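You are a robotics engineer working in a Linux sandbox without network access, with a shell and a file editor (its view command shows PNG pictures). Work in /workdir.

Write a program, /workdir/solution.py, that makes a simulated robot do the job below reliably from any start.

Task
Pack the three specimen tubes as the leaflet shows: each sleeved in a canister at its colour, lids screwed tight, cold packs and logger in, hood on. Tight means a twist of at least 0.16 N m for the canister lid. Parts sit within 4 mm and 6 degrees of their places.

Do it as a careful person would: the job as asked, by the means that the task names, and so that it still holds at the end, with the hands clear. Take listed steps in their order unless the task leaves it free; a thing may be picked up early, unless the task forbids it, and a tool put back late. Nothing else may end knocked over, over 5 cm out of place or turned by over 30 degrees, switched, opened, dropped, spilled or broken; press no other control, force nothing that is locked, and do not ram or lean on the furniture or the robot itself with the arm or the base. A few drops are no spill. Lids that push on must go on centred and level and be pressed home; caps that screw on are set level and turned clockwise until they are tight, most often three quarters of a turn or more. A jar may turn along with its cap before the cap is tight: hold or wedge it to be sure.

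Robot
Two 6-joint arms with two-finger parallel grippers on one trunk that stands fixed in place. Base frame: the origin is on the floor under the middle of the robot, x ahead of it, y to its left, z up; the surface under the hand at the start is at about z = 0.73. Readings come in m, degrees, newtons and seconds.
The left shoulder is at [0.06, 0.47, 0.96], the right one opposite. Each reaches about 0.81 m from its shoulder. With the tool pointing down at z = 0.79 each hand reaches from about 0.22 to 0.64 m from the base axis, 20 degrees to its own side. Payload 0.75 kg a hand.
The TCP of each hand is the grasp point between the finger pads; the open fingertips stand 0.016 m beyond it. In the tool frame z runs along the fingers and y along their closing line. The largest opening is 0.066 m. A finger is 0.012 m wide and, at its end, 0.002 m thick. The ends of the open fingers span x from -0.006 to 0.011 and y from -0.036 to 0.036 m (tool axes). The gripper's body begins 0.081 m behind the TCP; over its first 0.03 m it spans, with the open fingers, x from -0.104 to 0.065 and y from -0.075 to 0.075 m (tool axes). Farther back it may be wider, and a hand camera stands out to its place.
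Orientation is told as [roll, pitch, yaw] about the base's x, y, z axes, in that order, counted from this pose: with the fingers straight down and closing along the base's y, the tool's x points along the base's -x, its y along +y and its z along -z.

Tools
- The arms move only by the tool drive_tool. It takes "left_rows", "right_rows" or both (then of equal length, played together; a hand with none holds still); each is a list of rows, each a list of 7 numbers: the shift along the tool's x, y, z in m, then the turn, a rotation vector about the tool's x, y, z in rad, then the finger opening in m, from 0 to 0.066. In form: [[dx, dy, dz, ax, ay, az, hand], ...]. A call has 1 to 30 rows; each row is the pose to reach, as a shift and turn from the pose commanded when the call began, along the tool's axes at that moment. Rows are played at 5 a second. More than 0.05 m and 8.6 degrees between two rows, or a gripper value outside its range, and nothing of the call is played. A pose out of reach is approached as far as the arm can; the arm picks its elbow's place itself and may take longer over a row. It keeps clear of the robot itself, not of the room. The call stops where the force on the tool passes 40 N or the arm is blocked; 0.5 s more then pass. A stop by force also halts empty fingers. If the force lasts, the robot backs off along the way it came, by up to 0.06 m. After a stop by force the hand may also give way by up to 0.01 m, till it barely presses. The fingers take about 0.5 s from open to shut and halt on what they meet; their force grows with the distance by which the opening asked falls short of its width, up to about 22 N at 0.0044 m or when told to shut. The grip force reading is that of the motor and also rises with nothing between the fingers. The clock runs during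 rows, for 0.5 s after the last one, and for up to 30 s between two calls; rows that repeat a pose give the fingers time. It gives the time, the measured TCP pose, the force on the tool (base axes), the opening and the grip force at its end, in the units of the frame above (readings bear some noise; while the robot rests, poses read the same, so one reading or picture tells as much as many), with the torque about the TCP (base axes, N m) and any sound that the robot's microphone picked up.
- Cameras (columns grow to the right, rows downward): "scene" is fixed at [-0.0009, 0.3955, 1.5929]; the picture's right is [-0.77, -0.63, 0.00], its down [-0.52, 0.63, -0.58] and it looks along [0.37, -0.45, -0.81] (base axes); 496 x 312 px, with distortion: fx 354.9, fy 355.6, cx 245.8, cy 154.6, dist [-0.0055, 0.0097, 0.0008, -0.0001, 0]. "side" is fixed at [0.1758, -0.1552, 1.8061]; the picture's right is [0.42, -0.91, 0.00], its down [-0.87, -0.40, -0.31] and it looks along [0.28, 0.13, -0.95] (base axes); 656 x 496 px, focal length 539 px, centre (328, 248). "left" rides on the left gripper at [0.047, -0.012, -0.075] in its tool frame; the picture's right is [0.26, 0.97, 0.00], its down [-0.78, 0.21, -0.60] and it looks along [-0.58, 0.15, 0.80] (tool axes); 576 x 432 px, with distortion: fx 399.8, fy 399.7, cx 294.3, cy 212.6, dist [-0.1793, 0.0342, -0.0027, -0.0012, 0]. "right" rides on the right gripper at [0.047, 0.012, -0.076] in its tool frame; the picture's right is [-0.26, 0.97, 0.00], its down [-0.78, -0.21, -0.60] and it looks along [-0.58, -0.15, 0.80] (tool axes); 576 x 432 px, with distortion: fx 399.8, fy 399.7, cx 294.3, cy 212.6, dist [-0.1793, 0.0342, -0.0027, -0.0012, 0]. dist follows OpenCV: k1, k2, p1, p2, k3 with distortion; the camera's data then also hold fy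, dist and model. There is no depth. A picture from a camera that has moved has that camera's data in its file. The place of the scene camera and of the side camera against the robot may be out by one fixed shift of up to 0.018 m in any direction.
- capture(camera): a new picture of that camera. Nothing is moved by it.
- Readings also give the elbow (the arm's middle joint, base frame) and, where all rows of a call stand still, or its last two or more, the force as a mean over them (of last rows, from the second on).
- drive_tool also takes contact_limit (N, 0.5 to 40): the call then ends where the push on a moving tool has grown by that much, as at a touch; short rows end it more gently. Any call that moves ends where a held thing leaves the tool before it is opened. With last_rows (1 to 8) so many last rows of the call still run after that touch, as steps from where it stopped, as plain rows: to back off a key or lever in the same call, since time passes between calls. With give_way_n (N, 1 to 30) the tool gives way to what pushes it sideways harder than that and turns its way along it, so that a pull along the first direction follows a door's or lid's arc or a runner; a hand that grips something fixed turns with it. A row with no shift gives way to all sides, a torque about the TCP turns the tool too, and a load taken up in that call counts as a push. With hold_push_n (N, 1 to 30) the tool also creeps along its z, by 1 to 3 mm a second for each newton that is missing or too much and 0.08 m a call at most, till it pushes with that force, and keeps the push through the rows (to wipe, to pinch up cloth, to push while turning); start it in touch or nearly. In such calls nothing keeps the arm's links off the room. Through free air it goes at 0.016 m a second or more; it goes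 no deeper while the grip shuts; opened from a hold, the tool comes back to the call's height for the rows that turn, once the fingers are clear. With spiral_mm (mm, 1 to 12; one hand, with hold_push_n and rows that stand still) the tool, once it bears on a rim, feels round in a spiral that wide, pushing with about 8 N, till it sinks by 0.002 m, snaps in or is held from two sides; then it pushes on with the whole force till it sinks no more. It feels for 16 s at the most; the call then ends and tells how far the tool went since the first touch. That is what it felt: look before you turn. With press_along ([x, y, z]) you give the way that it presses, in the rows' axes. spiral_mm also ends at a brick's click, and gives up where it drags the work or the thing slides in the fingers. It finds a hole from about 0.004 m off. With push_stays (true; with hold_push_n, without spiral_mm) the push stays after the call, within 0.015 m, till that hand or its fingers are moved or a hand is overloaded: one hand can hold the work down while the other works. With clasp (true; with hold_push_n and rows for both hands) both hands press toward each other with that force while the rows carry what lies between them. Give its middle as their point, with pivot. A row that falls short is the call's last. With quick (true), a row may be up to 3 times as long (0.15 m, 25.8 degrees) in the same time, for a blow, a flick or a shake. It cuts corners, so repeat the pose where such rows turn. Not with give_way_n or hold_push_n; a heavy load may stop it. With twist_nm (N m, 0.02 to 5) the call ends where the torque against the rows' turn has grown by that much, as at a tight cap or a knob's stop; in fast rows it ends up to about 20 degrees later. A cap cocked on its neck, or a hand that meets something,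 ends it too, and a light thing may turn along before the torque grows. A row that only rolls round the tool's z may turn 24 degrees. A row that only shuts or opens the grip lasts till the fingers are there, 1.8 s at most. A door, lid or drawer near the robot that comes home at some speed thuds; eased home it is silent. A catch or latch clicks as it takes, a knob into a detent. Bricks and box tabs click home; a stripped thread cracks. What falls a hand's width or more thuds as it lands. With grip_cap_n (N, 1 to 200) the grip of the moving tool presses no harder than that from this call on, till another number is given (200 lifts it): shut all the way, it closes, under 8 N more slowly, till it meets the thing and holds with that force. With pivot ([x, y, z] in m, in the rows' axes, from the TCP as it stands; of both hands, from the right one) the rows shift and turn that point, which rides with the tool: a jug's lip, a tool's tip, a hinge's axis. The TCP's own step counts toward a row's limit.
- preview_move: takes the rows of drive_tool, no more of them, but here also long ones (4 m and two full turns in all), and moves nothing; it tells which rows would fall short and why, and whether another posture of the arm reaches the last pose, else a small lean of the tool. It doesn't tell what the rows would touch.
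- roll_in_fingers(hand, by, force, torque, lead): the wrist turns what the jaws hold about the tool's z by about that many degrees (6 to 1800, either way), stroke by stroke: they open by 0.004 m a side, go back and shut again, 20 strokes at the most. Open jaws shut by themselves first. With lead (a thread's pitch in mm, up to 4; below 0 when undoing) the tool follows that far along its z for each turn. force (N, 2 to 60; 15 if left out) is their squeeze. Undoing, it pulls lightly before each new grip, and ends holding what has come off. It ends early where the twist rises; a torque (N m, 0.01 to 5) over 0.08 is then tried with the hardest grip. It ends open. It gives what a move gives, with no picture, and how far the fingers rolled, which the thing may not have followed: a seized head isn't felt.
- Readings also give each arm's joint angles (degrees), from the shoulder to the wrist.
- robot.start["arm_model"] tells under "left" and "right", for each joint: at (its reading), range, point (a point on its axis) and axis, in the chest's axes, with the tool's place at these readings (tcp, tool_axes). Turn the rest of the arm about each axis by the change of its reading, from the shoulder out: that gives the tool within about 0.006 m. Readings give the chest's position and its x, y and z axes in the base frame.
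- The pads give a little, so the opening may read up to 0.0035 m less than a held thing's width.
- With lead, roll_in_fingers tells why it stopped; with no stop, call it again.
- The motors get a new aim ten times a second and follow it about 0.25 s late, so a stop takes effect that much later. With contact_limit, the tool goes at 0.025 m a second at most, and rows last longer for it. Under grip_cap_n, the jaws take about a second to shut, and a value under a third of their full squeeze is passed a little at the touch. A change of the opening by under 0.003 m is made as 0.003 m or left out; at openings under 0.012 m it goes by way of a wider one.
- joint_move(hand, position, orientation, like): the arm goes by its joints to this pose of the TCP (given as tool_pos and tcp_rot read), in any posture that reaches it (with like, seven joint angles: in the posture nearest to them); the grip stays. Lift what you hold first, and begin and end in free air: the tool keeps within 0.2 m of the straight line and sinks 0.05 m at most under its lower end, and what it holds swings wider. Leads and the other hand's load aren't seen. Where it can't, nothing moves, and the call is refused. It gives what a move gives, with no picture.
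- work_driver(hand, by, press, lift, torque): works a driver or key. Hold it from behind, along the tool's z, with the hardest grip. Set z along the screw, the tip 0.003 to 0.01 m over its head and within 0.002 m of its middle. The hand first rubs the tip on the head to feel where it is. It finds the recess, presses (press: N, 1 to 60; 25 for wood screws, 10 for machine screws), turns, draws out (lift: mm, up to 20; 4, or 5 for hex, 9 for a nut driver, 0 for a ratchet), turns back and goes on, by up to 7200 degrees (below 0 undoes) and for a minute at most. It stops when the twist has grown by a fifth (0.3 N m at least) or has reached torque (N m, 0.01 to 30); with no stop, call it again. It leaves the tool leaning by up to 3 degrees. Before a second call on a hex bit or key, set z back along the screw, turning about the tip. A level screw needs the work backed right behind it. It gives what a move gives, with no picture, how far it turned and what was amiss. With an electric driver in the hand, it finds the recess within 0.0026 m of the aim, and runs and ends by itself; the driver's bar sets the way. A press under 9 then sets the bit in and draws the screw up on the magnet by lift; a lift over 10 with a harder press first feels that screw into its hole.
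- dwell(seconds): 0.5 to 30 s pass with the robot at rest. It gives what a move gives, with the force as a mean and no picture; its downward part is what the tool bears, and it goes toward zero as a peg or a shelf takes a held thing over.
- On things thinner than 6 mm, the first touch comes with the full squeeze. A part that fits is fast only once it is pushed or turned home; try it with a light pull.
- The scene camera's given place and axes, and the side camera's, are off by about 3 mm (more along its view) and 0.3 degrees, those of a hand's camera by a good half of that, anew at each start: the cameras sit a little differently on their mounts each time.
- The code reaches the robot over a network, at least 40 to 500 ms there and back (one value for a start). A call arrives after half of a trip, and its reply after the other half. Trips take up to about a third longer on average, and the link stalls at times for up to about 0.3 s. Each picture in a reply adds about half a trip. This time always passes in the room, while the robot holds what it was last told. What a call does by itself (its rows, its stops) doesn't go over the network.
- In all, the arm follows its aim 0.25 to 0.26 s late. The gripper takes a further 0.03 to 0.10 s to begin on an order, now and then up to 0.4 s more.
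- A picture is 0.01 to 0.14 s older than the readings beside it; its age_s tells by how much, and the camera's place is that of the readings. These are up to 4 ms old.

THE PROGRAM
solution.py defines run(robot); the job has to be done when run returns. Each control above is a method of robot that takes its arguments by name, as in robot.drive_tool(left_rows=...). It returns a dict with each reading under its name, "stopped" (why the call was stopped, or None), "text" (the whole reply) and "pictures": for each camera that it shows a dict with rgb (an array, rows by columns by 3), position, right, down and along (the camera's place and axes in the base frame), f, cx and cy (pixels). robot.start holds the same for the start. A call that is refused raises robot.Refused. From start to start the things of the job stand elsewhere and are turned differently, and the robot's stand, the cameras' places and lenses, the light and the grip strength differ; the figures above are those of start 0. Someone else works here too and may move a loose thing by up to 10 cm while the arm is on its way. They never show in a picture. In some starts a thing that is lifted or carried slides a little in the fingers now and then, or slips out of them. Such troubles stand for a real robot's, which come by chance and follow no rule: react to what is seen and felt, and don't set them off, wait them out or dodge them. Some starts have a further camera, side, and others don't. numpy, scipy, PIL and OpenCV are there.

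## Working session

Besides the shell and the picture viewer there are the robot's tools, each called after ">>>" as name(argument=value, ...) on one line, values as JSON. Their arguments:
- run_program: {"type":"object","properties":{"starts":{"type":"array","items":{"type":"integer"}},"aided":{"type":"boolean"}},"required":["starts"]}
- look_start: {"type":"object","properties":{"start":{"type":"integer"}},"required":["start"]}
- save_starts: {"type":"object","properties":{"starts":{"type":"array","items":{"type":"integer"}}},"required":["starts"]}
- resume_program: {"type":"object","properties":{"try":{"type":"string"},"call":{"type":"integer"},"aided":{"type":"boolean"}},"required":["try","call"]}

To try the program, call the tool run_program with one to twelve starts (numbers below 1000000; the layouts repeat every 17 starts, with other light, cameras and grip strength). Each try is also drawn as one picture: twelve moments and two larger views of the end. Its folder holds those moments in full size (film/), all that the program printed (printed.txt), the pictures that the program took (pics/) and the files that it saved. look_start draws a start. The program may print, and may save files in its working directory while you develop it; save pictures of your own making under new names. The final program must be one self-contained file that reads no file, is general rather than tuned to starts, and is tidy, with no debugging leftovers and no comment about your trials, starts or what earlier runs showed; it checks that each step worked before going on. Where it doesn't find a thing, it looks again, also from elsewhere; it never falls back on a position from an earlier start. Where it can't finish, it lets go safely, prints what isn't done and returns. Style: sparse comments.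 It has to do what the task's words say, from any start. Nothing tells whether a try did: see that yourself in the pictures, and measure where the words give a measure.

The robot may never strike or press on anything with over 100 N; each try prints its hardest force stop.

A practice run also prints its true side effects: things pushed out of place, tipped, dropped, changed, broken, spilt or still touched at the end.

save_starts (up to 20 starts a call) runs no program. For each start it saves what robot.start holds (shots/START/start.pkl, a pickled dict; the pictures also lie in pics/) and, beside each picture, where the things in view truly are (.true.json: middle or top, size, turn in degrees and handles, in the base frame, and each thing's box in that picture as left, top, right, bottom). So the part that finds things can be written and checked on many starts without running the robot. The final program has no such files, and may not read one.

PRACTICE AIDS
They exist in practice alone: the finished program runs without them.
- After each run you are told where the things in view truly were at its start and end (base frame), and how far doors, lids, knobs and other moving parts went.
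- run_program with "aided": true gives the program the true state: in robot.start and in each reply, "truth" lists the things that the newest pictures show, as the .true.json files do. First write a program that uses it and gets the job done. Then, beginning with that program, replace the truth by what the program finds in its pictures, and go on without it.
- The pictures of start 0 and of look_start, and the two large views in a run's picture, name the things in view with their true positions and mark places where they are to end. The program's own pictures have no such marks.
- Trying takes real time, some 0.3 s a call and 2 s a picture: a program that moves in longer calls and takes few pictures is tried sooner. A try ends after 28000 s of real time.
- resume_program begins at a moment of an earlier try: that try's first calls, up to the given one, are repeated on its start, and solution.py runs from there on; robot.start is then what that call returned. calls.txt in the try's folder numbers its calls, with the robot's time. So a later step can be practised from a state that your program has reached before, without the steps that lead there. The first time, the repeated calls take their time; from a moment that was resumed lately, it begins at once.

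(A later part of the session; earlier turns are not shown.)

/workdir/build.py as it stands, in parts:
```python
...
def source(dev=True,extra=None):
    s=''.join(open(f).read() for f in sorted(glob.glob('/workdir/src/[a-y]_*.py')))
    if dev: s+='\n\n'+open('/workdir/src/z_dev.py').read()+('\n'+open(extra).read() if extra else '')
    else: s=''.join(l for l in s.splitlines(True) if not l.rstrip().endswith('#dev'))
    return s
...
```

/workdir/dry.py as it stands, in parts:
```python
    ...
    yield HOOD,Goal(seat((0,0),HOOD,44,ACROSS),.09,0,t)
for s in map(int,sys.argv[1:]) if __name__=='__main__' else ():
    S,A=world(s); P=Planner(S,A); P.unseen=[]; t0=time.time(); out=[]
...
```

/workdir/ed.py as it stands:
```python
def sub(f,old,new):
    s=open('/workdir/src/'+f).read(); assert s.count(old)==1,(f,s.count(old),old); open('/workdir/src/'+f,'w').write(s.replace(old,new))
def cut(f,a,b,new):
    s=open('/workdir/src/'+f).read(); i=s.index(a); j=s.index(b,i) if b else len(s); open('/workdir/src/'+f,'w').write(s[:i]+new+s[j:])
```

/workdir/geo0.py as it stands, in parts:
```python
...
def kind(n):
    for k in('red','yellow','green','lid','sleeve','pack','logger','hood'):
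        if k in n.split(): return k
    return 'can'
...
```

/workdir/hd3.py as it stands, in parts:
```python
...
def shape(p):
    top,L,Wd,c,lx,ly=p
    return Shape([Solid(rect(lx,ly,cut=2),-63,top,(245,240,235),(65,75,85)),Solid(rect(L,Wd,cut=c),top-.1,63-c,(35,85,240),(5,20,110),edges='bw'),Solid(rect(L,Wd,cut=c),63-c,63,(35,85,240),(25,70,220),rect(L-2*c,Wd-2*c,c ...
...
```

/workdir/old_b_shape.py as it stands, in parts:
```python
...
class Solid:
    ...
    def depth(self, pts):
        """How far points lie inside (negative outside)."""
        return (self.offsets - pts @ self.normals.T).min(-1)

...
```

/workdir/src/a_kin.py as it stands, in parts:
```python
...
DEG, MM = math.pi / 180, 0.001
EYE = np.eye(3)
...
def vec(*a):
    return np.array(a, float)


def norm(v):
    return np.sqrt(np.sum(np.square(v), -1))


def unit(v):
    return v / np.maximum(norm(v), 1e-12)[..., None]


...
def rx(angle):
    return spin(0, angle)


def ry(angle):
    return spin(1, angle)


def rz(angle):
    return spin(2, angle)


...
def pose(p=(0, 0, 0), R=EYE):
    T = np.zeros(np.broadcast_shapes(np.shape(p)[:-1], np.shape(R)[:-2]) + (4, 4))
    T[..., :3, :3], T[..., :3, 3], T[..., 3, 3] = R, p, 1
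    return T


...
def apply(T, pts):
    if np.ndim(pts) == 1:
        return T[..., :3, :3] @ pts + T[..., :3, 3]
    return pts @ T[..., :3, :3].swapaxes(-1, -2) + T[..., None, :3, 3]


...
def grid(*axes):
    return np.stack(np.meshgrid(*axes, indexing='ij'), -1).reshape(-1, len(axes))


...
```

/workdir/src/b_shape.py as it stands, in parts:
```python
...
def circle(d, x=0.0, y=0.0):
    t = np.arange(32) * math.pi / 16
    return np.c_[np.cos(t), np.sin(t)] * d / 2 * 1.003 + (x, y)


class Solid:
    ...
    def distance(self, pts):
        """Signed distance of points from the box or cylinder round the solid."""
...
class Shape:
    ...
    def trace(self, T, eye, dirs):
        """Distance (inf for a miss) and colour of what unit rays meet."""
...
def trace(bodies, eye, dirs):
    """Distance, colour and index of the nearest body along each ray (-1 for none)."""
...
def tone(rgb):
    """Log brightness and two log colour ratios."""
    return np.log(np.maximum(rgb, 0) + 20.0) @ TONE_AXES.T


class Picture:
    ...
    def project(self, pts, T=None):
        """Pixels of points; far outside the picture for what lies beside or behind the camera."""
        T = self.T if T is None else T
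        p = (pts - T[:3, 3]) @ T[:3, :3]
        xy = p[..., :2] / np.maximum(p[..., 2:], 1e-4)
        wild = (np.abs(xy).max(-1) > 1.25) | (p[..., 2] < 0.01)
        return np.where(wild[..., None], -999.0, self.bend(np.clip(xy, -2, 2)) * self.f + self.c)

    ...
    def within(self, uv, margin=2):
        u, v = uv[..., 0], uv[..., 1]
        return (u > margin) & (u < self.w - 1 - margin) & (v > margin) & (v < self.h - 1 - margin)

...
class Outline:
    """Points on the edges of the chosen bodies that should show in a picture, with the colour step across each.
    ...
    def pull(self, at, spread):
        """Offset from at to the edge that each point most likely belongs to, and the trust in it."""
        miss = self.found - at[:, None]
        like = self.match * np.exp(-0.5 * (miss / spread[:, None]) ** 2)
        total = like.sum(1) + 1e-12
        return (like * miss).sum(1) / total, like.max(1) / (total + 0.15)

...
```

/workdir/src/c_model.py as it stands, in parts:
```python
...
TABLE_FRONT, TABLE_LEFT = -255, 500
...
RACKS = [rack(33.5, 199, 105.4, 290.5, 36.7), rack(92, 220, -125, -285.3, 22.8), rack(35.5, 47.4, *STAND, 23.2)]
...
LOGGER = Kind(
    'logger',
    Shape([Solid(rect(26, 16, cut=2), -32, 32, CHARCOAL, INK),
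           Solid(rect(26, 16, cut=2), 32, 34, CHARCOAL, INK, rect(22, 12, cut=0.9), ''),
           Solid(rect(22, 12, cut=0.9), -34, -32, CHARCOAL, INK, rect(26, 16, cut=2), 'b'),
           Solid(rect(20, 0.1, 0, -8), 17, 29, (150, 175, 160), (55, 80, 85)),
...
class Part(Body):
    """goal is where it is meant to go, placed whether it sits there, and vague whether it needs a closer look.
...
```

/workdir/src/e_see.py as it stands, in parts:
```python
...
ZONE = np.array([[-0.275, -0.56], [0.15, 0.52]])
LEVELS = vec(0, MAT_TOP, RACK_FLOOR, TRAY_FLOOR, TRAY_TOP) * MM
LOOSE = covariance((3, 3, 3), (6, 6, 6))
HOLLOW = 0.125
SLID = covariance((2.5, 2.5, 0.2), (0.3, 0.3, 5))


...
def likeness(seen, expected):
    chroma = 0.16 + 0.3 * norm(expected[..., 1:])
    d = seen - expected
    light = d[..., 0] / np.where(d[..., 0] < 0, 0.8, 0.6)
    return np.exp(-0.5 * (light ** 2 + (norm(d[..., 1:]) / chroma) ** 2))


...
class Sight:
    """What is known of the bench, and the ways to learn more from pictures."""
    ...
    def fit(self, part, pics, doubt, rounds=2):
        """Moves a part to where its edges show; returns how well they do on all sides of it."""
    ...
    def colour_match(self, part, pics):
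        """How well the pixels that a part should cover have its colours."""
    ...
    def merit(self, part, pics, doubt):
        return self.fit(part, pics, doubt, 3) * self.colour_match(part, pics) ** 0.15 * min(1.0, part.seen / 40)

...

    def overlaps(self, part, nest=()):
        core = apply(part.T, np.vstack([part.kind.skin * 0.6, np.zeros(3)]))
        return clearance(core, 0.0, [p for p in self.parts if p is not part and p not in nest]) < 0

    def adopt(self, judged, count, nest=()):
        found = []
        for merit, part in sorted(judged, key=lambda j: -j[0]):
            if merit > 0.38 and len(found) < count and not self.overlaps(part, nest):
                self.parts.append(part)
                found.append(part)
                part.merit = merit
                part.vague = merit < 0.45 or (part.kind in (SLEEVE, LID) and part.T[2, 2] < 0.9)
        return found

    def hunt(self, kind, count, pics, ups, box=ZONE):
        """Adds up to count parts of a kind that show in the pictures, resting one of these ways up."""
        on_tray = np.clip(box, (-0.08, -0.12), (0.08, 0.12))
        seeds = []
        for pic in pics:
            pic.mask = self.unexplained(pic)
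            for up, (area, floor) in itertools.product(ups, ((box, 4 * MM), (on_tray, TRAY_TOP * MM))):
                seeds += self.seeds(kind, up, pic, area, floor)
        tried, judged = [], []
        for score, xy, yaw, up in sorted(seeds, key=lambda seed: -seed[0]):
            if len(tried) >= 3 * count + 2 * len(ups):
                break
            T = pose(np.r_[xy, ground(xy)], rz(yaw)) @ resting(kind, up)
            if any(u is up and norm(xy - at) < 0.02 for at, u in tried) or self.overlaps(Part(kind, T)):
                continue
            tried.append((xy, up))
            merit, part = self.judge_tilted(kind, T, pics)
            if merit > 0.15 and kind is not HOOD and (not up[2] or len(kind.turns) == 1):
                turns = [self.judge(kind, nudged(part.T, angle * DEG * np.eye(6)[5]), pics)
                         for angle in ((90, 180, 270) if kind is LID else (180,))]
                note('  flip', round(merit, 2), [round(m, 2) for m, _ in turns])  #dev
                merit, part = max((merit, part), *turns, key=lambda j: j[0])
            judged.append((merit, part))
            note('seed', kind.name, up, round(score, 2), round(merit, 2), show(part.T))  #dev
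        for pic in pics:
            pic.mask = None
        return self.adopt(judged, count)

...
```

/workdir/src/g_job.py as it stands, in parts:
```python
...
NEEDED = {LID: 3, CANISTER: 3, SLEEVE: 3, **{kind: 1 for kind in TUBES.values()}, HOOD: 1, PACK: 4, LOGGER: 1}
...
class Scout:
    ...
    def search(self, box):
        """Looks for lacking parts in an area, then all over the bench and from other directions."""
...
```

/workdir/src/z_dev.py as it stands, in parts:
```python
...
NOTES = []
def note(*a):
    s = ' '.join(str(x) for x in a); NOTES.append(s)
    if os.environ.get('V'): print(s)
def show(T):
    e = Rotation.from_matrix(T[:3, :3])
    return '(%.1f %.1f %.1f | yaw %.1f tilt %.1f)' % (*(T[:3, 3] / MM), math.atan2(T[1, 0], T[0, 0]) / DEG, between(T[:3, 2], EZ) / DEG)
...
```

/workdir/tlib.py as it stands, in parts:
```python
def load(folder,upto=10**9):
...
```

```bash
cd /workdir && export OMP_NUM_THREADS=1 && python - <<'E'
from ed import *
sub('e_see.py','''    def overlaps(self, part, nest=()):''','''    def relief(self, xs, ys, without=()):
        """Heights of what is known to stand on a grid."""
        sky = vec(xs.mean(), ys.mean(), 30)
        rays = unit(grid(xs, ys, [0]) - sky)
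        bodies = [b for b in self.fixtures + [p for p in self.parts if not p.holder] if b not in without]
        return np.maximum(sky[2] + rays[:, 2] * trace(bodies, sky, rays)[0], 0).reshape(len(xs), -1)

    def surprise(self, kind, pic):
        """Coarse maps of how much better than what is known each solid of a kind explains a picture, and its depth."""
        bodies = self.bodies(pic)
        uv = grid(np.arange(1.5, pic.h, 4), np.arange(1.5, pic.w, 4))[:, ::-1]
        far, colour, who = trace(bodies, pic.T[:3, 3], pic.rays(uv))
        seen = tone(cv2.resize(pic.rgb, (pic.w // 4, pic.h // 4), interpolation=cv2.INTER_AREA).reshape(-1, 3))
        known = np.where(who < 0, 1, likeness(seen, tone(colour)))
        maps = [np.log((np.maximum(likeness(seen, tone(s.top)), likeness(seen, tone(s.wall))) + 0.05) / (known + 0.05))
                for s in kind.shape.solids]
        return np.reshape(maps, (-1, pic.h // 4, pic.w // 4)), far.reshape(pic.h // 4, -1)

    def rummage(self, kind, pics, box):
        """Rough poses at which the pictures may show a part that has tumbled and leans on something."""
        rng, cell, size = np.random.default_rng(0), 0.003, kind.shape.hi
        xs, ys = (np.arange(a - 0.09, b + 0.09, cell) for a, b in box.T)
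        reliefs = self.relief(xs, ys, RACKS), self.relief(xs, ys)
        surprises = [self.surprise(kind, pic) for pic in pics]
        core = grid((-0.8, 0, 0.8), (-0.8, 0, 0.8), np.linspace(-0.9, 0.9, 5))
        core[:, :2] *= np.where(core[:, :2].all(1) & kind.round, 0.7, 1)[:, None]
        core *= size
        solid = np.argmin([s.distance(core) for s in kind.shape.solids], 0)

        def rate(T):
            """Sets poses down, and tells how much of the pictures each explains."""
            T[:, :2, 3] = np.clip(T[:, :2, 3], *box)
            pts = apply(T, 1.15 * core)
            i, j = np.moveaxis(np.round((pts[..., :2] - (xs[0], ys[0])) / cell).astype(int), -1, 0)
            low, high = ((relief[i, j] - pts[..., 2]).max(1) for relief in reliefs)
            T[:, 2, 3] += np.clip(0, low - 0.003, high + 0.005)
            pts, total = apply(T, core), 0.0
            for pic, (maps, far) in zip(pics, surprises):
                uv, eye = pic.project(pts), pic.T[:3, 3]
                u, v = np.moveaxis(np.clip(uv, 0, (pic.w - 1, pic.h - 1)).astype(int) // 4, -1, 0)
                shown = pic.within(uv) & (norm(pts - eye) < far[v, u] + 0.012)
                area = np.abs(unit(T[:, :3, 3] - eye)[:, None] @ T[:, :3, :3])[:, 0] @ unit(1 / size)
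                total = total + area * (maps[solid, v, u] * shown).mean(1)
            return total

        def scatter(T, count, shift, turn):
            T = T[rng.integers(len(T), size=count)]
            turns = Rotation.from_rotvec(rng.normal(0, turn * DEG, (count, 3))).as_matrix()
            return pose(T[:, :3, 3] + rng.normal(0, shift * MM, (count, 3)), turns @ T[:, :3, :3])

        rough = scatter(pose(grid(*(np.arange(a, b, 0.005) for a, b in box.T), [0.02])), int(1e5 * np.ptp(box, axis=0).prod() ** 0.5), 3, 150)
        scores, found = np.concatenate([rate(batch) for batch in np.array_split(rough, 8)]), []
        for _ in range(3):
            near = norm(rough[:, :2, 3] - rough[scores.argmax(), :2, 3]) < 0.035
            T, score = rough[near], scores[near]
            for keep, shift, turn in ((100, 5, 40), (80, 4, 20), (50, 3, 10), (25, 2, 6), (10, 1, 3)):
                T = scatter(T[np.argsort(-score)[:keep]], 1500, shift, turn)
                score = rate(T)
            found.append((score.max(), T[score.argmax()]))
            scores[near] = -np.inf
        note('rummage', kind.name, [(round(score, 2), show(T)) for score, T in found])  #dev
        return [T for score, T in found if score > max(0.1, 0.5 * max(f[0] for f in found))]

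    def hunt_tumbled(self, kind, pics, box):
        """Adds a part that shows in the pictures in any pose at all."""
        judged = []
        flips = pose(R=np.array([EYE, rx(math.pi)] + [ry(math.pi), rz(math.pi)] * (not kind.round)))
        for T in self.rummage(kind, pics, np.clip(box, *ON_TABLE)):
            part = Part(kind, T)
            self.fit(part, pics, 2 * LOOSE, 3)
            for part in [Part(kind, flipped) for flipped in part.T @ flips]:
                judged.append((self.merit(part, pics, LOOSE) * self.colour_match(part, pics) ** 0.35, part))
                note('  tumbled', round(judged[-1][0], 2), part.seen, show(part.T))  #dev
        return self.adopt(judged, 1)

    def overlaps(self, part, nest=()):''')
sub('e_see.py','''LEVELS =''','''ON_TABLE = np.array([[TABLE_FRONT * MM, ZONE[0, 1] - 0.03], [ZONE[1, 0], TABLE_LEFT * MM + 0.004]])
LEVELS =''')
sub('e_see.py','''        on_tray = np.clip(box, (-0.08, -0.12), (0.08, 0.12))
''','''        box, on_tray = np.clip(box, *ON_TABLE), np.clip(box, (-0.08, -0.12), (0.08, 0.12))
''')
E
cat > ru.py <<'E'
import sys,types,pickle,time,build,os
M=types.ModuleType('M'); sys.modules['M']=M; exec(build.source(),M.__dict__); globals().update({k:v for k,v in M.__dict__.items() if not k.startswith('__')})
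KINDS={k.name:k for k in NEEDED}
def sight(c):
    S=Sight(); S.tray.shape=c['tray']
    for n,T,pl in c['parts']: p=Part(KINDS[n],T); p.placed=pl; S.parts.append(p)
    return S
def cases(*runs): return [c for r in runs for c in pickle.load(open('runs/%s/cases.pkl'%r,'rb'))]
if __name__=='__main__':
  for c in cases(*sys.argv[3:]):
    if c['tag']!=sys.argv[1] or not any(w in c['kinds'][0] for w in sys.argv[2].split(',')): continue
    S=sight(c); k=KINDS[c['kinds'][0]]; t=time.time(); NOTES.clear()
    box=c['at'] if c['tag']=='scan' else c['at'][:2,3]+[[-.12],[.12]]
    f=S.hunt_tumbled(k,c['pics'],box)
    known=[p.at for p in S.parts if p not in f]
    print('==',c['run'],c['i'],k.name,len(c['pics']),'%.0fs'%(time.time()-t),[(show(p.T),round(float(p.merit),2)) for p in f],'TRUE',[(t[1].tolist(),t[2],t[3]) for t in c['truth'] if min(norm(t[1]*MM-a) for a in known)>.01])
    if os.environ.get('N'): print('\n'.join(NOTES).replace('np.float64',''))
E
N=1 python ru.py below logger,pack 015_start{3,7,10,13,16}
```

```text
== 015_start3 236 cold pack 2 2s [('(-81.7 -226.3 42.6 | yaw -90.5 tilt 40.6)', 0.51)] TRUE [([-98.0, -227.0, 72.0], -90.0, 1), ([-100.0, -228.0, 115.0], -90.0, 0), ([-81.0, -226.0, 42.0], -90.0, 40)]
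rummage cold pack [((5.25), '(-79.3 -228.2 34.3 | yaw 92.7 tilt 54.6)'), ((4.55), '(-77.5 -218.7 38.5 | yaw 86.2 tilt 123.8)'), ((3.94), '(-78.6 -233.4 31.5 | yaw -69.2 tilt 102.0)')]
  tumbled 0.51 302 (-81.7 -226.3 42.5 | yaw 89.5 tilt 40.6)
  tumbled 0.48 303 (-81.7 -226.3 42.5 | yaw 89.5 tilt 139.3)
  tumbled 0.49 303 (-81.7 -226.3 42.6 | yaw -90.5 tilt 139.4)
  tumbled 0.51 300 (-81.7 -226.3 42.6 | yaw -90.5 tilt 40.6)
  tumbled 0.49 302 (-81.7 -226.3 42.5 | yaw 89.5 tilt 139.4)
  tumbled 0.51 302 (-81.7 -226.3 42.5 | yaw 89.5 tilt 40.7)
  tumbled 0.51 302 (-81.7 -226.3 42.6 | yaw -90.5 tilt 40.6)
  tumbled 0.49 304 (-81.7 -226.3 42.6 | yaw -90.5 tilt 139.4)
  tumbled 0.26 228 (-75.5 -226.2 31.9 | yaw -91.1 tilt 90.4)
  tumbled 0.26 171 (-75.0 -226.2 31.2 | yaw -91.2 tilt 87.5)
  tumbled 0.24 217 (-74.8 -226.2 30.3 | yaw 89.1 tilt 78.3)
  tumbled 0.24 149 (-76.1 -226.2 30.6 | yaw 88.8 tilt 92.6)
== 015_start3 334 logger 2 1s [] TRUE [([-155.0, -61.0, 75.0], -90.0, 1), ([-156.0, -62.0, 112.0], -90.0, 1), ([-156.0, -60.0, 46.0], -90.0, 0)]
rummage logger [((1.65), '(-149.8 -61.5 22.3 | yaw -178.2 tilt 96.3)'), ((1.65), '(-124.5 -99.3 12.3 | yaw -109.3 tilt 88.9)'), ((1.08), '(-100.8 -106.3 16.7 | yaw 82.6 tilt 101.0)')]
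  tumbled 0.23 224 (-150.5 -62.9 25.6 | yaw 162.5 tilt 109.8)
  tumbled 0.29 172 (-150.8 -63.4 26.1 | yaw 161.6 tilt 70.9)
  tumbled 0.16 222 (-150.6 -60.8 25.1 | yaw -7.3 tilt 81.2)
  tumbled 0.28 188 (-150.8 -63.0 25.8 | yaw -17.6 tilt 109.4)
  tumbled 0.18 168 (-126.9 -96.2 13.5 | yaw -127.2 tilt 97.4)
  tumbled 0.2 133 (-126.4 -96.2 12.9 | yaw -125.0 tilt 84.2)
  tumbled 0.18 150 (-123.2 -97.4 10.1 | yaw 56.6 tilt 85.8)
  tumbled 0.23 139 (-125.9 -96.4 13.0 | yaw 50.3 tilt 98.7)
  tumbled 0.11 132 (-102.2 -111.2 13.3 | yaw 80.2 tilt 103.8)
  tumbled 0.13 92 (-100.5 -111.2 13.8 | yaw 81.3 tilt 76.9)
  tumbled 0.14 83 (-100.3 -111.3 13.5 | yaw -98.1 tilt 77.2)
  tumbled 0.14 68 (-100.9 -111.5 13.3 | yaw -96.0 tilt 103.5)
== 015_start7 208 cold pack 2 2s [('(-97.6 -226.8 45.1 | yaw -90.0 tilt 0.7)', 0.63)] TRUE [([-98.0, -227.0, 73.0], -90.0, 1), ([-99.0, -228.0, 98.0], -90.0, 1), ([-98.0, -227.0, 45.0], -90.0, 0)]
rummage cold pack [((3.08), '(-95.5 -224.9 42.5 | yaw -90.3 tilt 16.8)'), ((2.6), '(-90.2 -229.5 37.2 | yaw 68.0 tilt 120.8)'), ((2.45), '(-78.2 -237.7 24.8 | yaw 134.7 tilt 79.9)')]
  tumbled 0.63 162 (-97.6 -226.8 45.1 | yaw -90.0 tilt 0.7)
  tumbled 0.54 253 (-97.0 -227.3 45.3 | yaw -91.0 tilt 174.7)
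  tumbled 0.54 253 (-97.0 -227.3 45.4 | yaw 89.0 tilt 174.9)
  tumbled 0.62 164 (-97.6 -226.8 45.1 | yaw 90.0 tilt 0.7)
  tumbled 0.29 245 (-92.3 -235.7 41.5 | yaw 83.0 tilt 141.2)
  tumbled 0.25 180 (-91.7 -234.2 41.3 | yaw 82.4 tilt 36.3)
  tumbled 0.32 185 (-92.2 -235.0 43.7 | yaw -97.8 tilt 38.0)
  tumbled 0.25 246 (-92.2 -235.3 41.3 | yaw -96.9 tilt 142.7)
  tumbled 0.11 226 (-77.0 -236.2 25.3 | yaw 143.2 tilt 84.6)
  tumbled 0.11 162 (-76.6 -236.8 25.5 | yaw 144.0 tilt 99.5)
  tumbled 0.11 161 (-76.3 -236.1 24.9 | yaw -35.9 tilt 96.4)
  tumbled 0.1 225 (-77.5 -236.8 25.3 | yaw -38.6 tilt 84.2)
== 015_start7 250 logger 2 2s [] TRUE [([-155.0, -62.0, 100.0], -90.0, 1), ([-155.0, -24.0, 33.0], 90.0, 113)]
rummage logger [((2.65), '(-151.3 -18.3 16.8 | yaw -4.0 tilt 82.9)'), ((2.34), '(-150.0 -31.0 26.4 | yaw 29.1 tilt 71.8)'), ((1.71), '(-189.9 -88.3 17.9 | yaw 137.2 tilt 87.3)')]
  tumbled 0.18 121 (-153.1 -21.2 17.7 | yaw 7.1 tilt 90.1)
  tumbled 0.13 210 (-153.1 -20.6 16.9 | yaw 1.1 tilt 92.0)
  tumbled 0.16 127 (-152.7 -20.1 16.0 | yaw -176.5 tilt 92.6)
  tumbled 0.14 248 (-153.1 -22.0 20.8 | yaw 178.7 tilt 84.9)
  tumbled 0.17 175 (-149.6 -22.7 24.8 | yaw 10.9 tilt 77.1)
  tumbled 0.11 218 (-149.4 -27.4 24.6 | yaw 9.3 tilt 102.6)
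  tumbled 0.17 190 (-149.7 -25.8 24.7 | yaw -172.3 tilt 101.3)
  tumbled 0.17 248 (-147.7 -22.1 27.3 | yaw -169.2 tilt 81.9)
  tumbled 0.1 192 (-191.7 -85.9 18.7 | yaw 138.9 tilt 86.4)
  tumbled 0.09 193 (-190.3 -84.1 19.2 | yaw 137.5 tilt 93.3)
  tumbled 0.09 193 (-191.7 -85.7 17.9 | yaw -42.6 tilt 93.4)
  tumbled 0.09 242 (-191.6 -85.2 18.1 | yaw -37.8 tilt 89.6)
== 015_start10 213 cold pack 2 2s [('(-95.4 -227.5 44.7 | yaw 89.7 tilt 1.3)', 0.55)] TRUE [([-98.0, -228.0, 70.0], -90.0, 1), ([-96.0, -227.0, 81.0], -90.0, 1), ([-96.0, -227.0, 45.0], -90.0, 0)]
rummage cold pack [((2.77), '(-92.2 -220.5 42.5 | yaw 91.3 tilt 11.3)'), ((2.42), '(-82.5 -219.3 31.9 | yaw -86.7 tilt 131.7)'), ((2.2), '(-87.0 -204.7 40.1 | yaw -105.5 tilt 33.7)')]
  tumbled 0.55 136 (-95.4 -227.5 44.7 | yaw 89.7 tilt 1.3)
  tumbled 0.53 328 (-95.6 -227.5 45.1 | yaw 89.8 tilt 178.9)
  tumbled 0.53 328 (-95.6 -227.5 45.1 | yaw -90.1 tilt 178.8)
  tumbled 0.54 136 (-95.5 -227.5 44.7 | yaw -90.3 tilt 1.3)
  tumbled 0.27 182 (-79.3 -224.4 21.0 | yaw -88.4 tilt 133.5)
  tumbled 0.24 166 (-79.2 -223.8 19.4 | yaw -88.8 tilt 47.2)
  tumbled 0.24 163 (-79.4 -223.9 20.1 | yaw 91.3 tilt 47.1)
  tumbled 0.27 230 (-79.3 -223.9 20.0 | yaw 91.7 tilt 132.3)
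  tumbled 0.21 150 (-88.5 -209.5 41.2 | yaw -95.3 tilt 21.2)
  tumbled 0.2 246 (-88.5 -209.5 41.4 | yaw -97.0 tilt 155.9)
  tumbled 0.19 244 (-88.2 -209.5 41.6 | yaw 82.9 tilt 156.7)
  tumbled 0.2 144 (-88.3 -210.0 42.1 | yaw 84.3 tilt 20.9)
== 015_start10 252 logger 2 1s [] TRUE [([-156.0, -60.0, 73.0], -90.0, 0), ([-157.0, -60.0, 112.0], -90.0, 0), ([-129.0, -60.0, 29.0], -91.0, 115)]
rummage logger [((3.11), '(-116.1 -76.1 14.8 | yaw -171.8 tilt 103.2)'), ((2.7), '(-117.4 -64.0 13.9 | yaw 15.3 tilt 93.5)'), ((2.68), '(-125.1 -59.9 13.6 | yaw 33.4 tilt 86.3)')]
  tumbled 0.11 165 (-114.0 -77.9 20.5 | yaw -167.9 tilt 105.6)
  tumbled 0.11 257 (-117.2 -76.8 24.1 | yaw -170.9 tilt 71.9)
  tumbled 0.12 159 (-114.4 -77.9 21.2 | yaw 11.1 tilt 75.3)
  tumbled 0.11 247 (-112.3 -83.9 21.4 | yaw 7.9 tilt 103.4)
  tumbled 0.13 142 (-114.1 -71.7 16.3 | yaw 20.7 tilt 102.5)
  tumbled 0.1 214 (-115.3 -68.8 16.5 | yaw 22.8 tilt 83.3)
  tumbled 0.1 158 (-114.9 -68.7 15.2 | yaw -155.8 tilt 86.0)
  tumbled 0.12 216 (-114.2 -71.3 16.9 | yaw -158.3 tilt 102.7)
  tumbled 0.16 183 (-124.4 -58.7 18.1 | yaw 70.0 tilt 96.5)
  tumbled 0.16 136 (-123.8 -60.3 17.2 | yaw 62.6 tilt 87.8)
  tumbled 0.16 209 (-124.9 -59.3 18.9 | yaw -111.1 tilt 80.1)
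  tumbled 0.2 140 (-124.0 -59.6 18.4 | yaw -111.0 tilt 96.8)
== 015_start13 231 cold pack 2 2s [] TRUE [([-97.0, -226.0, 74.0], -90.0, 2), ([-96.0, -226.0, 92.0], -90.0, 2), ([-112.0, -228.0, 43.0], -90.0, 37)]
rummage cold pack [((4.58), '(-120.2 -222.2 22.9 | yaw 85.1 tilt 105.6)'), ((4.56), '(-121.5 -226.8 25.6 | yaw 89.1 tilt 73.4)'), ((4.0), '(-123.8 -218.6 23.1 | yaw 172.0 tilt 95.3)')]
  tumbled 0.28 203 (-118.9 -225.9 21.0 | yaw 89.0 tilt 114.4)
  tumbled 0.28 147 (-119.2 -225.5 22.2 | yaw 89.2 tilt 69.2)
  tumbled 0.28 153 (-119.1 -225.8 21.7 | yaw -91.0 tilt 69.3)
  tumbled 0.27 204 (-119.0 -226.0 21.0 | yaw -91.0 tilt 113.7)
  tumbled 0.23 132 (-122.5 -224.9 30.1 | yaw 86.9 tilt 78.2)
  tumbled 0.28 234 (-119.9 -226.2 26.7 | yaw 91.0 tilt 112.5)
  tumbled 0.25 212 (-119.9 -225.7 26.5 | yaw -89.5 tilt 113.5)
  tumbled 0.26 172 (-120.1 -226.2 28.8 | yaw -89.3 tilt 74.0)
  tumbled 0.16 95 (-128.4 -220.8 20.5 | yaw -177.1 tilt 85.2)
  tumbled 0.23 164 (-126.8 -219.8 21.0 | yaw -179.6 tilt 91.2)
  tumbled 0.24 164 (-126.8 -219.8 20.9 | yaw 0.4 tilt 90.8)
  tumbled 0.16 102 (-127.1 -218.8 21.9 | yaw -0.5 tilt 83.0)
== 015_start13 305 logger 2 1s [] TRUE [([-155.0, -59.0, 74.0], -90.0, 1), ([-154.0, -58.0, 129.0], -90.0, 1), ([-154.0, -95.0, 33.0], 90.0, 114)]
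rummage logger [((3.09), '(-146.9 -102.2 19.1 | yaw -167.2 tilt 71.9)'), ((2.89), '(-148.1 -92.5 19.1 | yaw -165.2 tilt 105.0)'), ((2.96), '(-149.1 -94.9 28.0 | yaw -162.1 tilt 108.0)')]
  tumbled 0.19 164 (-146.8 -102.1 18.3 | yaw -168.9 tilt 79.0)
  tumbled 0.1 247 (-147.4 -100.9 19.9 | yaw -167.8 tilt 100.4)
  tumbled 0.15 154 (-147.8 -100.5 20.9 | yaw 11.2 tilt 100.0)
  tumbled 0.13 245 (-148.3 -102.2 20.6 | yaw 15.3 tilt 74.9)
  tumbled 0.12 205 (-149.8 -94.8 15.0 | yaw -167.5 tilt 98.4)
  tumbled 0.17 166 (-149.4 -95.3 15.0 | yaw -168.1 tilt 80.9)
  tumbled 0.15 219 (-148.7 -95.8 16.2 | yaw 12.6 tilt 72.1)
  tumbled 0.18 145 (-149.7 -94.6 14.0 | yaw 8.6 tilt 100.8)
  tumbled 0.19 179 (-150.8 -96.1 27.0 | yaw -147.6 tilt 104.8)
  tumbled 0.26 155 (-152.0 -95.1 27.8 | yaw -152.0 tilt 75.9)
  tumbled 0.18 212 (-152.5 -95.1 28.4 | yaw 34.4 tilt 73.6)
  tumbled 0.22 168 (-151.7 -95.8 27.0 | yaw 32.5 tilt 107.6)
== 015_start16 242 cold pack 2 2s [('(-153.4 -227.0 45.2 | yaw -90.4 tilt 1.3)', 0.57)] TRUE [([-154.0, -227.0, 45.0], -90.0, 0)]
rummage cold pack [((2.93), '(-150.4 -222.8 43.1 | yaw -88.9 tilt 14.5)'), ((2.67), '(-151.8 -219.6 41.7 | yaw -82.0 tilt 22.8)'), ((2.25), '(-108.0 -225.4 42.9 | yaw -3.8 tilt 68.1)')]
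  tumbled 0.57 150 (-153.4 -227.0 45.2 | yaw -90.4 tilt 1.3)
  tumbled 0.53 333 (-153.0 -227.1 45.5 | yaw -90.5 tilt 178.7)
  tumbled 0.53 341 (-153.1 -227.0 45.4 | yaw 89.6 tilt 178.9)
  tumbled 0.56 155 (-153.4 -227.1 45.3 | yaw 89.6 tilt 1.4)
  tumbled 0.56 154 (-153.4 -227.0 45.1 | yaw -90.4 tilt 1.4)
  tumbled 0.54 338 (-153.1 -227.0 45.4 | yaw -90.5 tilt 178.9)
  tumbled 0.52 335 (-153.0 -227.1 45.4 | yaw 89.5 tilt 178.8)
  tumbled 0.55 164 (-153.3 -227.0 45.1 | yaw 89.7 tilt 1.2)
  tumbled 0.21 153 (-121.3 -223.6 39.5 | yaw -15.5 tilt 70.5)
  tumbled 0.21 152 (-120.3 -223.8 42.4 | yaw -13.7 tilt 107.4)
  tumbled 0.21 146 (-120.2 -223.6 42.5 | yaw 167.1 tilt 106.3)
  tumbled 0.21 122 (-121.7 -223.8 39.9 | yaw 164.3 tilt 72.1)
== 015_start16 279 logger 2 2s [] TRUE [([-156.0, -61.0, 74.0], -90.0, 0), ([-157.0, -60.0, 106.0], -90.0, 0), ([-129.0, -60.0, 29.0], -90.0, 115)]
rummage logger [((3.15), '(-110.5 -74.7 13.0 | yaw -162.8 tilt 98.8)'), ((2.67), '(-122.5 -61.3 15.2 | yaw -110.0 tilt 82.2)'), ((2.46), '(-108.9 -53.0 13.1 | yaw 128.5 tilt 84.3)')]
  tumbled 0.16 170 (-106.8 -76.4 19.0 | yaw -156.4 tilt 100.5)
  tumbled 0.15 221 (-106.8 -76.3 19.7 | yaw -151.5 tilt 83.3)
  tumbled 0.14 179 (-108.4 -73.0 16.6 | yaw 27.2 tilt 80.8)
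  tumbled 0.17 203 (-104.4 -77.0 17.9 | yaw 21.8 tilt 97.2)
  tumbled 0.32 116 (-123.3 -60.5 27.0 | yaw -84.7 tilt 73.0)
  tumbled 0.36 245 (-128.7 -59.6 28.2 | yaw -89.2 tilt 114.6)
  tumbled 0.29 166 (-124.4 -60.6 27.1 | yaw 94.9 tilt 105.7)
  tumbled 0.3 230 (-128.3 -60.4 26.4 | yaw 92.7 tilt 78.2)
  tumbled 0.23 125 (-97.0 -50.8 21.3 | yaw 121.8 tilt 73.2)
  tumbled 0.15 108 (-95.6 -54.1 18.3 | yaw 126.5 tilt 106.5)
  tumbled 0.13 106 (-95.9 -55.7 18.2 | yaw -55.8 tilt 107.3)
  tumbled 0.19 83 (-96.1 -57.7 16.4 | yaw -44.9 tilt 79.5)
```

```bash
cd /workdir && export OMP_NUM_THREADS=1 && cat > ru2.py <<'E'
from ru import *
rows=[]
for c in cases('015_start7','015_start10','015_start13'):
    if c['tag']=='below' and c['i'] in (250,252,231):
        S=sight(c); k=KINDS[c['kinds'][0]]; row=[]
        for p in c['pics']:
            m=S.surprise(k,p)[0][0]; row+=[(255*(p.rgb[...,::-1]/255.)**.7).astype(np.uint8),cv2.resize(cv2.applyColorMap(np.clip(128+m*50,0,255).astype(np.uint8),cv2.COLORMAP_JET),(576,432))]
        rows.append(np.hstack(row))
cv2.imwrite('o.png',cv2.resize(np.vstack(rows),None,fx=.66,fy=.66,interpolation=cv2.INTER_AREA))
E
python ru2.py
```

```text
(no output)
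```

View /workdir/o.png

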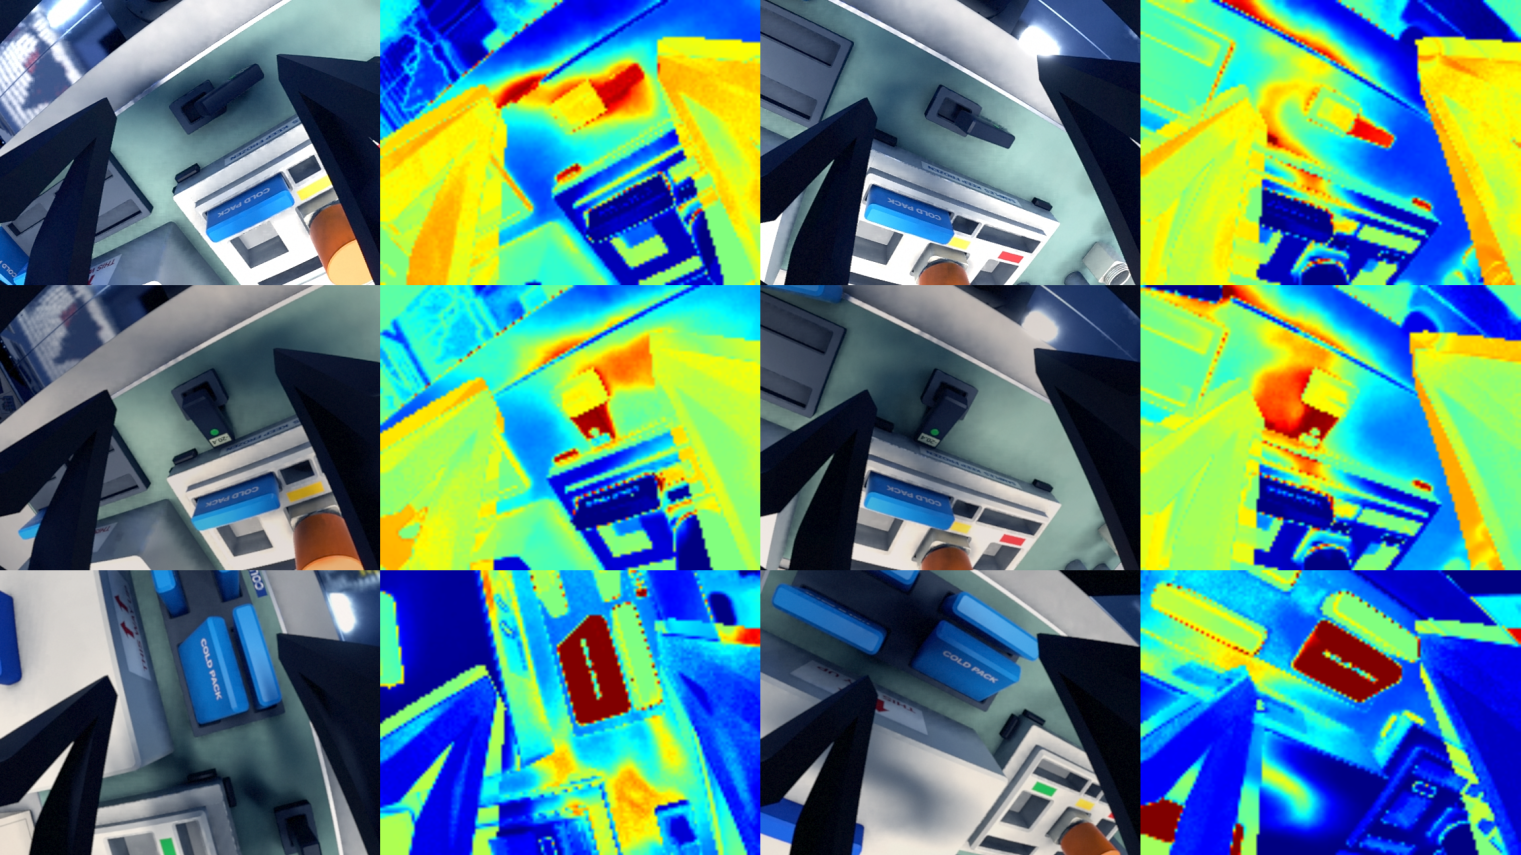

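```bash
cd /workdir && export OMP_NUM_THREADS=1 && python - <<'E'
from ed import *
cut('e_see.py','    def relief(self','    def hunt_tumbled(','''    def relief(self, xs, ys, without=()):
        """Heights of what is known to stand on a grid."""
        sky = vec(xs.mean(), ys.mean(), 30)
        rays = unit(grid(xs, ys, [0]) - sky)
        bodies = [b for b in self.fixtures + [p for p in self.parts if not p.holder] if b not in without]
        return np.maximum(sky[2] + rays[:, 2] * trace(bodies, sky, rays)[0], 0).reshape(len(xs), -1)

    def surprise(self, kind, pic):
        """Coarse maps of how much better than what is known each solid of a kind explains a picture, and its depth.

        What changes only slowly, as shadows do, is toned down.
        """
        bodies, shape = self.bodies(pic), (pic.h // 4, pic.w // 4)
        uv = grid(np.arange(1.5, pic.h, 4), np.arange(1.5, pic.w, 4))[:, ::-1]
        far, colour, who = trace(bodies, pic.T[:3, 3], pic.rays(uv))
        seen = tone(cv2.resize(pic.rgb, shape[::-1], interpolation=cv2.INTER_AREA).reshape(-1, 3))
        known = np.where(who < 0, 1, likeness(seen, tone(colour)))
        maps = []
        for s in kind.shape.solids:
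            like = np.maximum(likeness(seen, tone(s.top)), likeness(seen, tone(s.wall)))
            gain = np.log((like + 0.05) / (known + 0.05)).reshape(shape)
            maps.append(gain - HP * np.maximum(cv2.GaussianBlur(gain, (0, 0), SG), 0))
        return np.array(maps), far.reshape(shape)

    def rummage(self, kind, pics, box):
        """Rough poses at which the pictures may show a part that has tumbled and leans on something."""
        rng, cell, size = np.random.default_rng(0), 0.003, kind.shape.hi
        xs, ys = (np.arange(a - 0.09, b + 0.09, cell) for a, b in box.T)
        reliefs = cv2.erode(self.relief(xs, ys, RACKS), np.ones((5, 5))), cv2.dilate(self.relief(xs, ys), None)
        surprises = [self.surprise(kind, pic) for pic in pics]
        core = grid((-0.8, 0, 0.8), (-0.8, 0, 0.8), np.linspace(-0.9, 0.9, 5))
        core[:, :2] *= np.where(core[:, :2].all(1) & kind.round, 0.7, 1)[:, None]
        core *= size
        solid = np.argmin([s.distance(core) for s in kind.shape.solids], 0)

        def rate(T):
            """Sets poses down, and tells how much of the pictures each explains."""
            T[:, :2, 3] = np.clip(T[:, :2, 3], *box)
            pts = apply(T, 1.15 * core)
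            i, j = np.moveaxis(np.round((pts[..., :2] - (xs[0], ys[0])) / cell).astype(int), -1, 0)
            low, high = ((relief[i, j] - pts[..., 2]).max(1) for relief in reliefs)
            T[:, 2, 3] += np.clip(0, low - 0.002, high + 0.004)
            pts, total = apply(T, core), 0.0
            for pic, (maps, far) in zip(pics, surprises):
                uv, eye = pic.project(pts), pic.T[:3, 3]
                u, v = np.moveaxis(np.clip(uv, 0, (pic.w - 1, pic.h - 1)).astype(int) // 4, -1, 0)
                shown = pic.within(uv) & (norm(pts - eye) < far[v, u] + 0.012)
                area = np.abs(unit(T[:, :3, 3] - eye)[:, None] @ T[:, :3, :3])[:, 0] @ unit(1 / size)
                total = total + area ** AR * (maps[solid, v, u] * shown).mean(1)
            return total

        def scatter(T, count, shift, turn):
            T = T[rng.integers(len(T), size=count)]
            turns = Rotation.from_rotvec(rng.normal(0, turn * DEG, (count, 3))).as_matrix()
            return pose(T[:, :3, 3] + rng.normal(0, shift * MM, (count, 3)), turns @ T[:, :3, :3])

        rough = scatter(pose(grid(*(np.arange(a, b, 0.005) for a, b in box.T), (0.01, 0.035))), 48000, 4, 150)
        scores, found = np.concatenate([rate(batch) for batch in np.split(rough, 12)]), []
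        outlines = np.abs(rough[:, :3, :3] * size) @ np.ones(3)
        for _ in range(NC):
            k = scores.argmax()
            near = (norm(rough[:, :3, 3] - rough[k, :3, 3]) < 0.015) & (norm(outlines - outlines[k]) < 0.012)
            T, score = rough[near], scores[near]
            for keep, shift, turn in ((8, 4, 15), (25, 3, 10), (15, 2, 6), (8, 1, 3)):
                T = scatter(T[np.argsort(-score)[:keep]], 600, shift, turn)
                score = rate(T)
            found.append((score.max(), T[score.argmax()]))
            scores[near] = -np.inf
        note('rummage', kind.name, [(round(score, 2), show(T)) for score, T in found])  #dev
        return [T for score, T in found if score > max(0.1, 0.5 * max(f[0] for f in found))]

''')
cut('e_see.py','    def hunt_tumbled(','    def overlaps(','''    def hunt_tumbled(self, kind, pics, box):
        """Adds a part that shows in the pictures in any pose at all."""
        def judged(T, doubt):
            part = Part(kind, T)
            self.fit(part, pics, doubt)
            merit = self.merit(part, pics, LOOSE) * self.colour_match(part, pics) ** 0.35
            note('  tumbled', round(merit, 2), part.seen, show(part.T))  #dev
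            return merit * (not self.overlaps(part)), part

        found = sorted((judged(T, 3 * LOOSE) for T in self.rummage(kind, pics, np.clip(box, *ON_TABLE))),
                       key=lambda j: -j[0])
        flips = pose(R=np.array([rx(math.pi)] + [ry(math.pi), rz(math.pi)] * (not kind.round)))
        return self.adopt(found + [judged(T, LOOSE) for _, part in found[:2] for T in part.T @ flips], 1, least=0.33)

''')
sub('e_see.py','def adopt(self, judged, count, nest=()):','def adopt(self, judged, count, nest=(), least=0.38):')
sub('e_see.py','if merit > 0.38 and','if merit > least and')
sub('e_see.py','HOLLOW = 0.125\n','HOLLOW = 0.125\nHP, SG, AR, NC = 0.9, 6, 0.5, 10\n')
E
sed -i 's/^KINDS=/exec(os.environ.get("P",""),M.__dict__)\nKINDS=/' ru.py
sed -i "s/for t in c\['truth'\] if min(norm(t\[1\]\*MM-a) for a in known)>.01\]/for t in c['truth'] if min(norm(t[1]*MM-a) for a in known)>.01][-1:]/" ru.py
(python ru.py below logger,pack 015_start{3,7,10,13,16} > a.txt & P="AR=1" python ru.py below logger,pack 015_start{3,7,10,13,16} > b.txt; wait); cat a.txt b.txt
```

```text
== 015_start3 236 cold pack 2 3s [('(-81.7 -226.3 42.5 | yaw 89.5 tilt 40.6)', 0.51)] TRUE [([-81.0, -226.0, 42.0], -90.0, 40)]
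== 015_start3 334 logger 2 2s [] TRUE [([-156.0, -60.0, 46.0], -90.0, 0)]
== 015_start7 208 cold pack 2 3s [('(-97.6 -226.8 45.1 | yaw 90.0 tilt 0.8)', 0.62)] TRUE [([-98.0, -227.0, 45.0], -90.0, 0)]
== 015_start7 250 logger 2 2s [] TRUE [([-155.0, -24.0, 33.0], 90.0, 113)]
== 015_start10 213 cold pack 2 3s [('(-95.4 -227.6 44.7 | yaw -90.3 tilt 1.5)', 0.55)] TRUE [([-96.0, -227.0, 45.0], -90.0, 0)]
== 015_start10 252 logger 2 3s [('(-128.4 -59.5 28.9 | yaw -91.3 tilt 115.1)', 0.38)] TRUE [([-129.0, -60.0, 29.0], -91.0, 115)]
== 015_start13 231 cold pack 2 3s [('(-111.2 -227.9 43.5 | yaw 89.9 tilt 37.4)', 0.57)] TRUE [([-112.0, -228.0, 43.0], -90.0, 37)]
== 015_start13 305 logger 2 2s [] TRUE [([-154.0, -95.0, 33.0], 90.0, 114)]
== 015_start16 242 cold pack 2 3s [('(-153.3 -226.9 45.1 | yaw -90.4 tilt 1.1)', 0.57)] TRUE [([-154.0, -227.0, 45.0], -90.0, 0)]
== 015_start16 279 logger 2 3s [('(-138.0 -60.0 32.4 | yaw -87.9 tilt 55.7)', 0.35)] TRUE [([-129.0, -60.0, 29.0], -90.0, 115)]
== 015_start3 236 cold pack 2 3s [('(-81.7 -226.3 42.5 | yaw -90.5 tilt 40.6)', 0.51)] TRUE [([-81.0, -226.0, 42.0], -90.0, 40)]
== 015_start3 334 logger 2 2s [] TRUE [([-156.0, -60.0, 46.0], -90.0, 0)]
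== 015_start7 208 cold pack 2 3s [('(-97.6 -226.9 45.1 | yaw -90.1 tilt 0.8)', 0.62)] TRUE [([-98.0, -227.0, 45.0], -90.0, 0)]
== 015_start7 250 logger 2 2s [] TRUE [([-155.0, -24.0, 33.0], 90.0, 113)]
== 015_start10 213 cold pack 2 3s [('(-95.7 -227.4 44.6 | yaw -90.1 tilt 0.8)', 0.56)] TRUE [([-96.0, -227.0, 45.0], -90.0, 0)]
== 015_start10 252 logger 2 3s [('(-129.9 -58.7 26.7 | yaw -93.8 tilt 103.8)', 0.38)] TRUE [([-129.0, -60.0, 29.0], -91.0, 115)]
== 015_start13 231 cold pack 2 3s [('(-111.1 -228.0 43.4 | yaw -90.1 tilt 37.4)', 0.57)] TRUE [([-112.0, -228.0, 43.0], -90.0, 37)]
== 015_start13 305 logger 2 2s [('(-153.9 -94.9 30.1 | yaw 122.2 tilt 70.1)', 0.33)] TRUE [([-154.0, -95.0, 33.0], 90.0, 114)]
== 015_start16 242 cold pack 2 3s [('(-153.4 -227.1 45.2 | yaw -90.5 tilt 1.5)', 0.57)] TRUE [([-154.0, -227.0, 45.0], -90.0, 0)]
== 015_start16 279 logger 2 3s [('(-94.9 -81.2 29.2 | yaw 172.0 tilt 95.7)', 0.35)] TRUE [([-129.0, -60.0, 29.0], -90.0, 115)]
```

```bash
cd /workdir && export OMP_NUM_THREADS=1 && cat > ru2.py <<'E'
from ru import *
rows=[]
TR={250:pose(vec(-155,-24,33)*MM,rx(-113*DEG)@rz(90*DEG)),305:pose(vec(-154,-95,33)*MM,rx(114*DEG)@rz(90*DEG)),252:pose(vec(-129,-60,29)*MM,ry(115*DEG)@rz(-90*DEG)),279:pose(vec(-129,-60,29)*MM,ry(115*DEG)@rz(-90*DEG)),334:pose(vec(-156,-60,46)*MM,rz(-90*DEG))}
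for c in cases('015_start7','015_start10','015_start13','015_start16','015_start3'):
    if c['tag']=='below' and c['i'] in TR and c['kinds'][0]=='logger':
        S=sight(c); row=[]; best=None
        for F in (EYE,rz(np.pi)):
            p=Part(LOGGER,TR[c['i']]@pose(R=F)); e=S.fit(p,c['pics'],LOOSE*.3,3); cm=S.colour_match(p,c['pics']); print(c['i'],round(e,2),round(cm,2),p.seen,show(p.T))
            if best is None or e>best[0]: best=(e,p)
        p=best[1]
        for pic in c['pics']:
            im=cv2.resize((255*(pic.rgb[...,::-1]/255.)**.55).astype(np.uint8),None,fx=2,fy=2,interpolation=cv2.INTER_CUBIC)
            o=Outline(pic,S.bodies(pic,p),[p],4.); o.search(pic,5); sup=o.pull(np.zeros(len(o)),.5+o.blur)[1]
            for u,s in zip(o.uv,sup): cv2.circle(im,tuple(np.round(u*2+.5).astype(int).tolist()),1,(0,int(255*s),int(255*(1-s))),-1)
            u,v=(pic.project(p.at)*2).astype(int); row.append(cv2.getRectSubPix(im,(300,300),(float(u),float(v))))
        rows.append(np.vstack(row))
cv2.imwrite('o.png',np.hstack(rows))
E
python ru2.py
```

```text
250 0.58 0.24 130 (-154.2 -22.4 30.6 | yaw -100.6 tilt 113.8)
250 0.54 0.25 108 (-154.4 -22.8 31.7 | yaw 80.5 tilt 113.4)
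252 0.56 0.44 256 (-128.6 -59.9 29.4 | yaw -91.2 tilt 115.4)
252 0.5 0.41 179 (-127.9 -59.9 29.0 | yaw 87.7 tilt 114.0)
305 0.46 0.38 210 (-154.7 -93.5 35.4 | yaw -71.7 tilt 114.5)
305 0.5 0.38 243 (-154.7 -93.4 35.5 | yaw 106.1 tilt 114.6)
279 0.58 0.36 249 (-129.0 -59.6 29.1 | yaw -89.7 tilt 115.2)
279 0.53 0.34 195 (-127.4 -59.9 29.2 | yaw 88.8 tilt 111.6)
334 0.65 0.56 99 (-156.2 -59.8 45.8 | yaw -90.1 tilt 2.0)
334 0.55 0.56 98 (-155.7 -60.1 45.7 | yaw 91.0 tilt 3.1)
```

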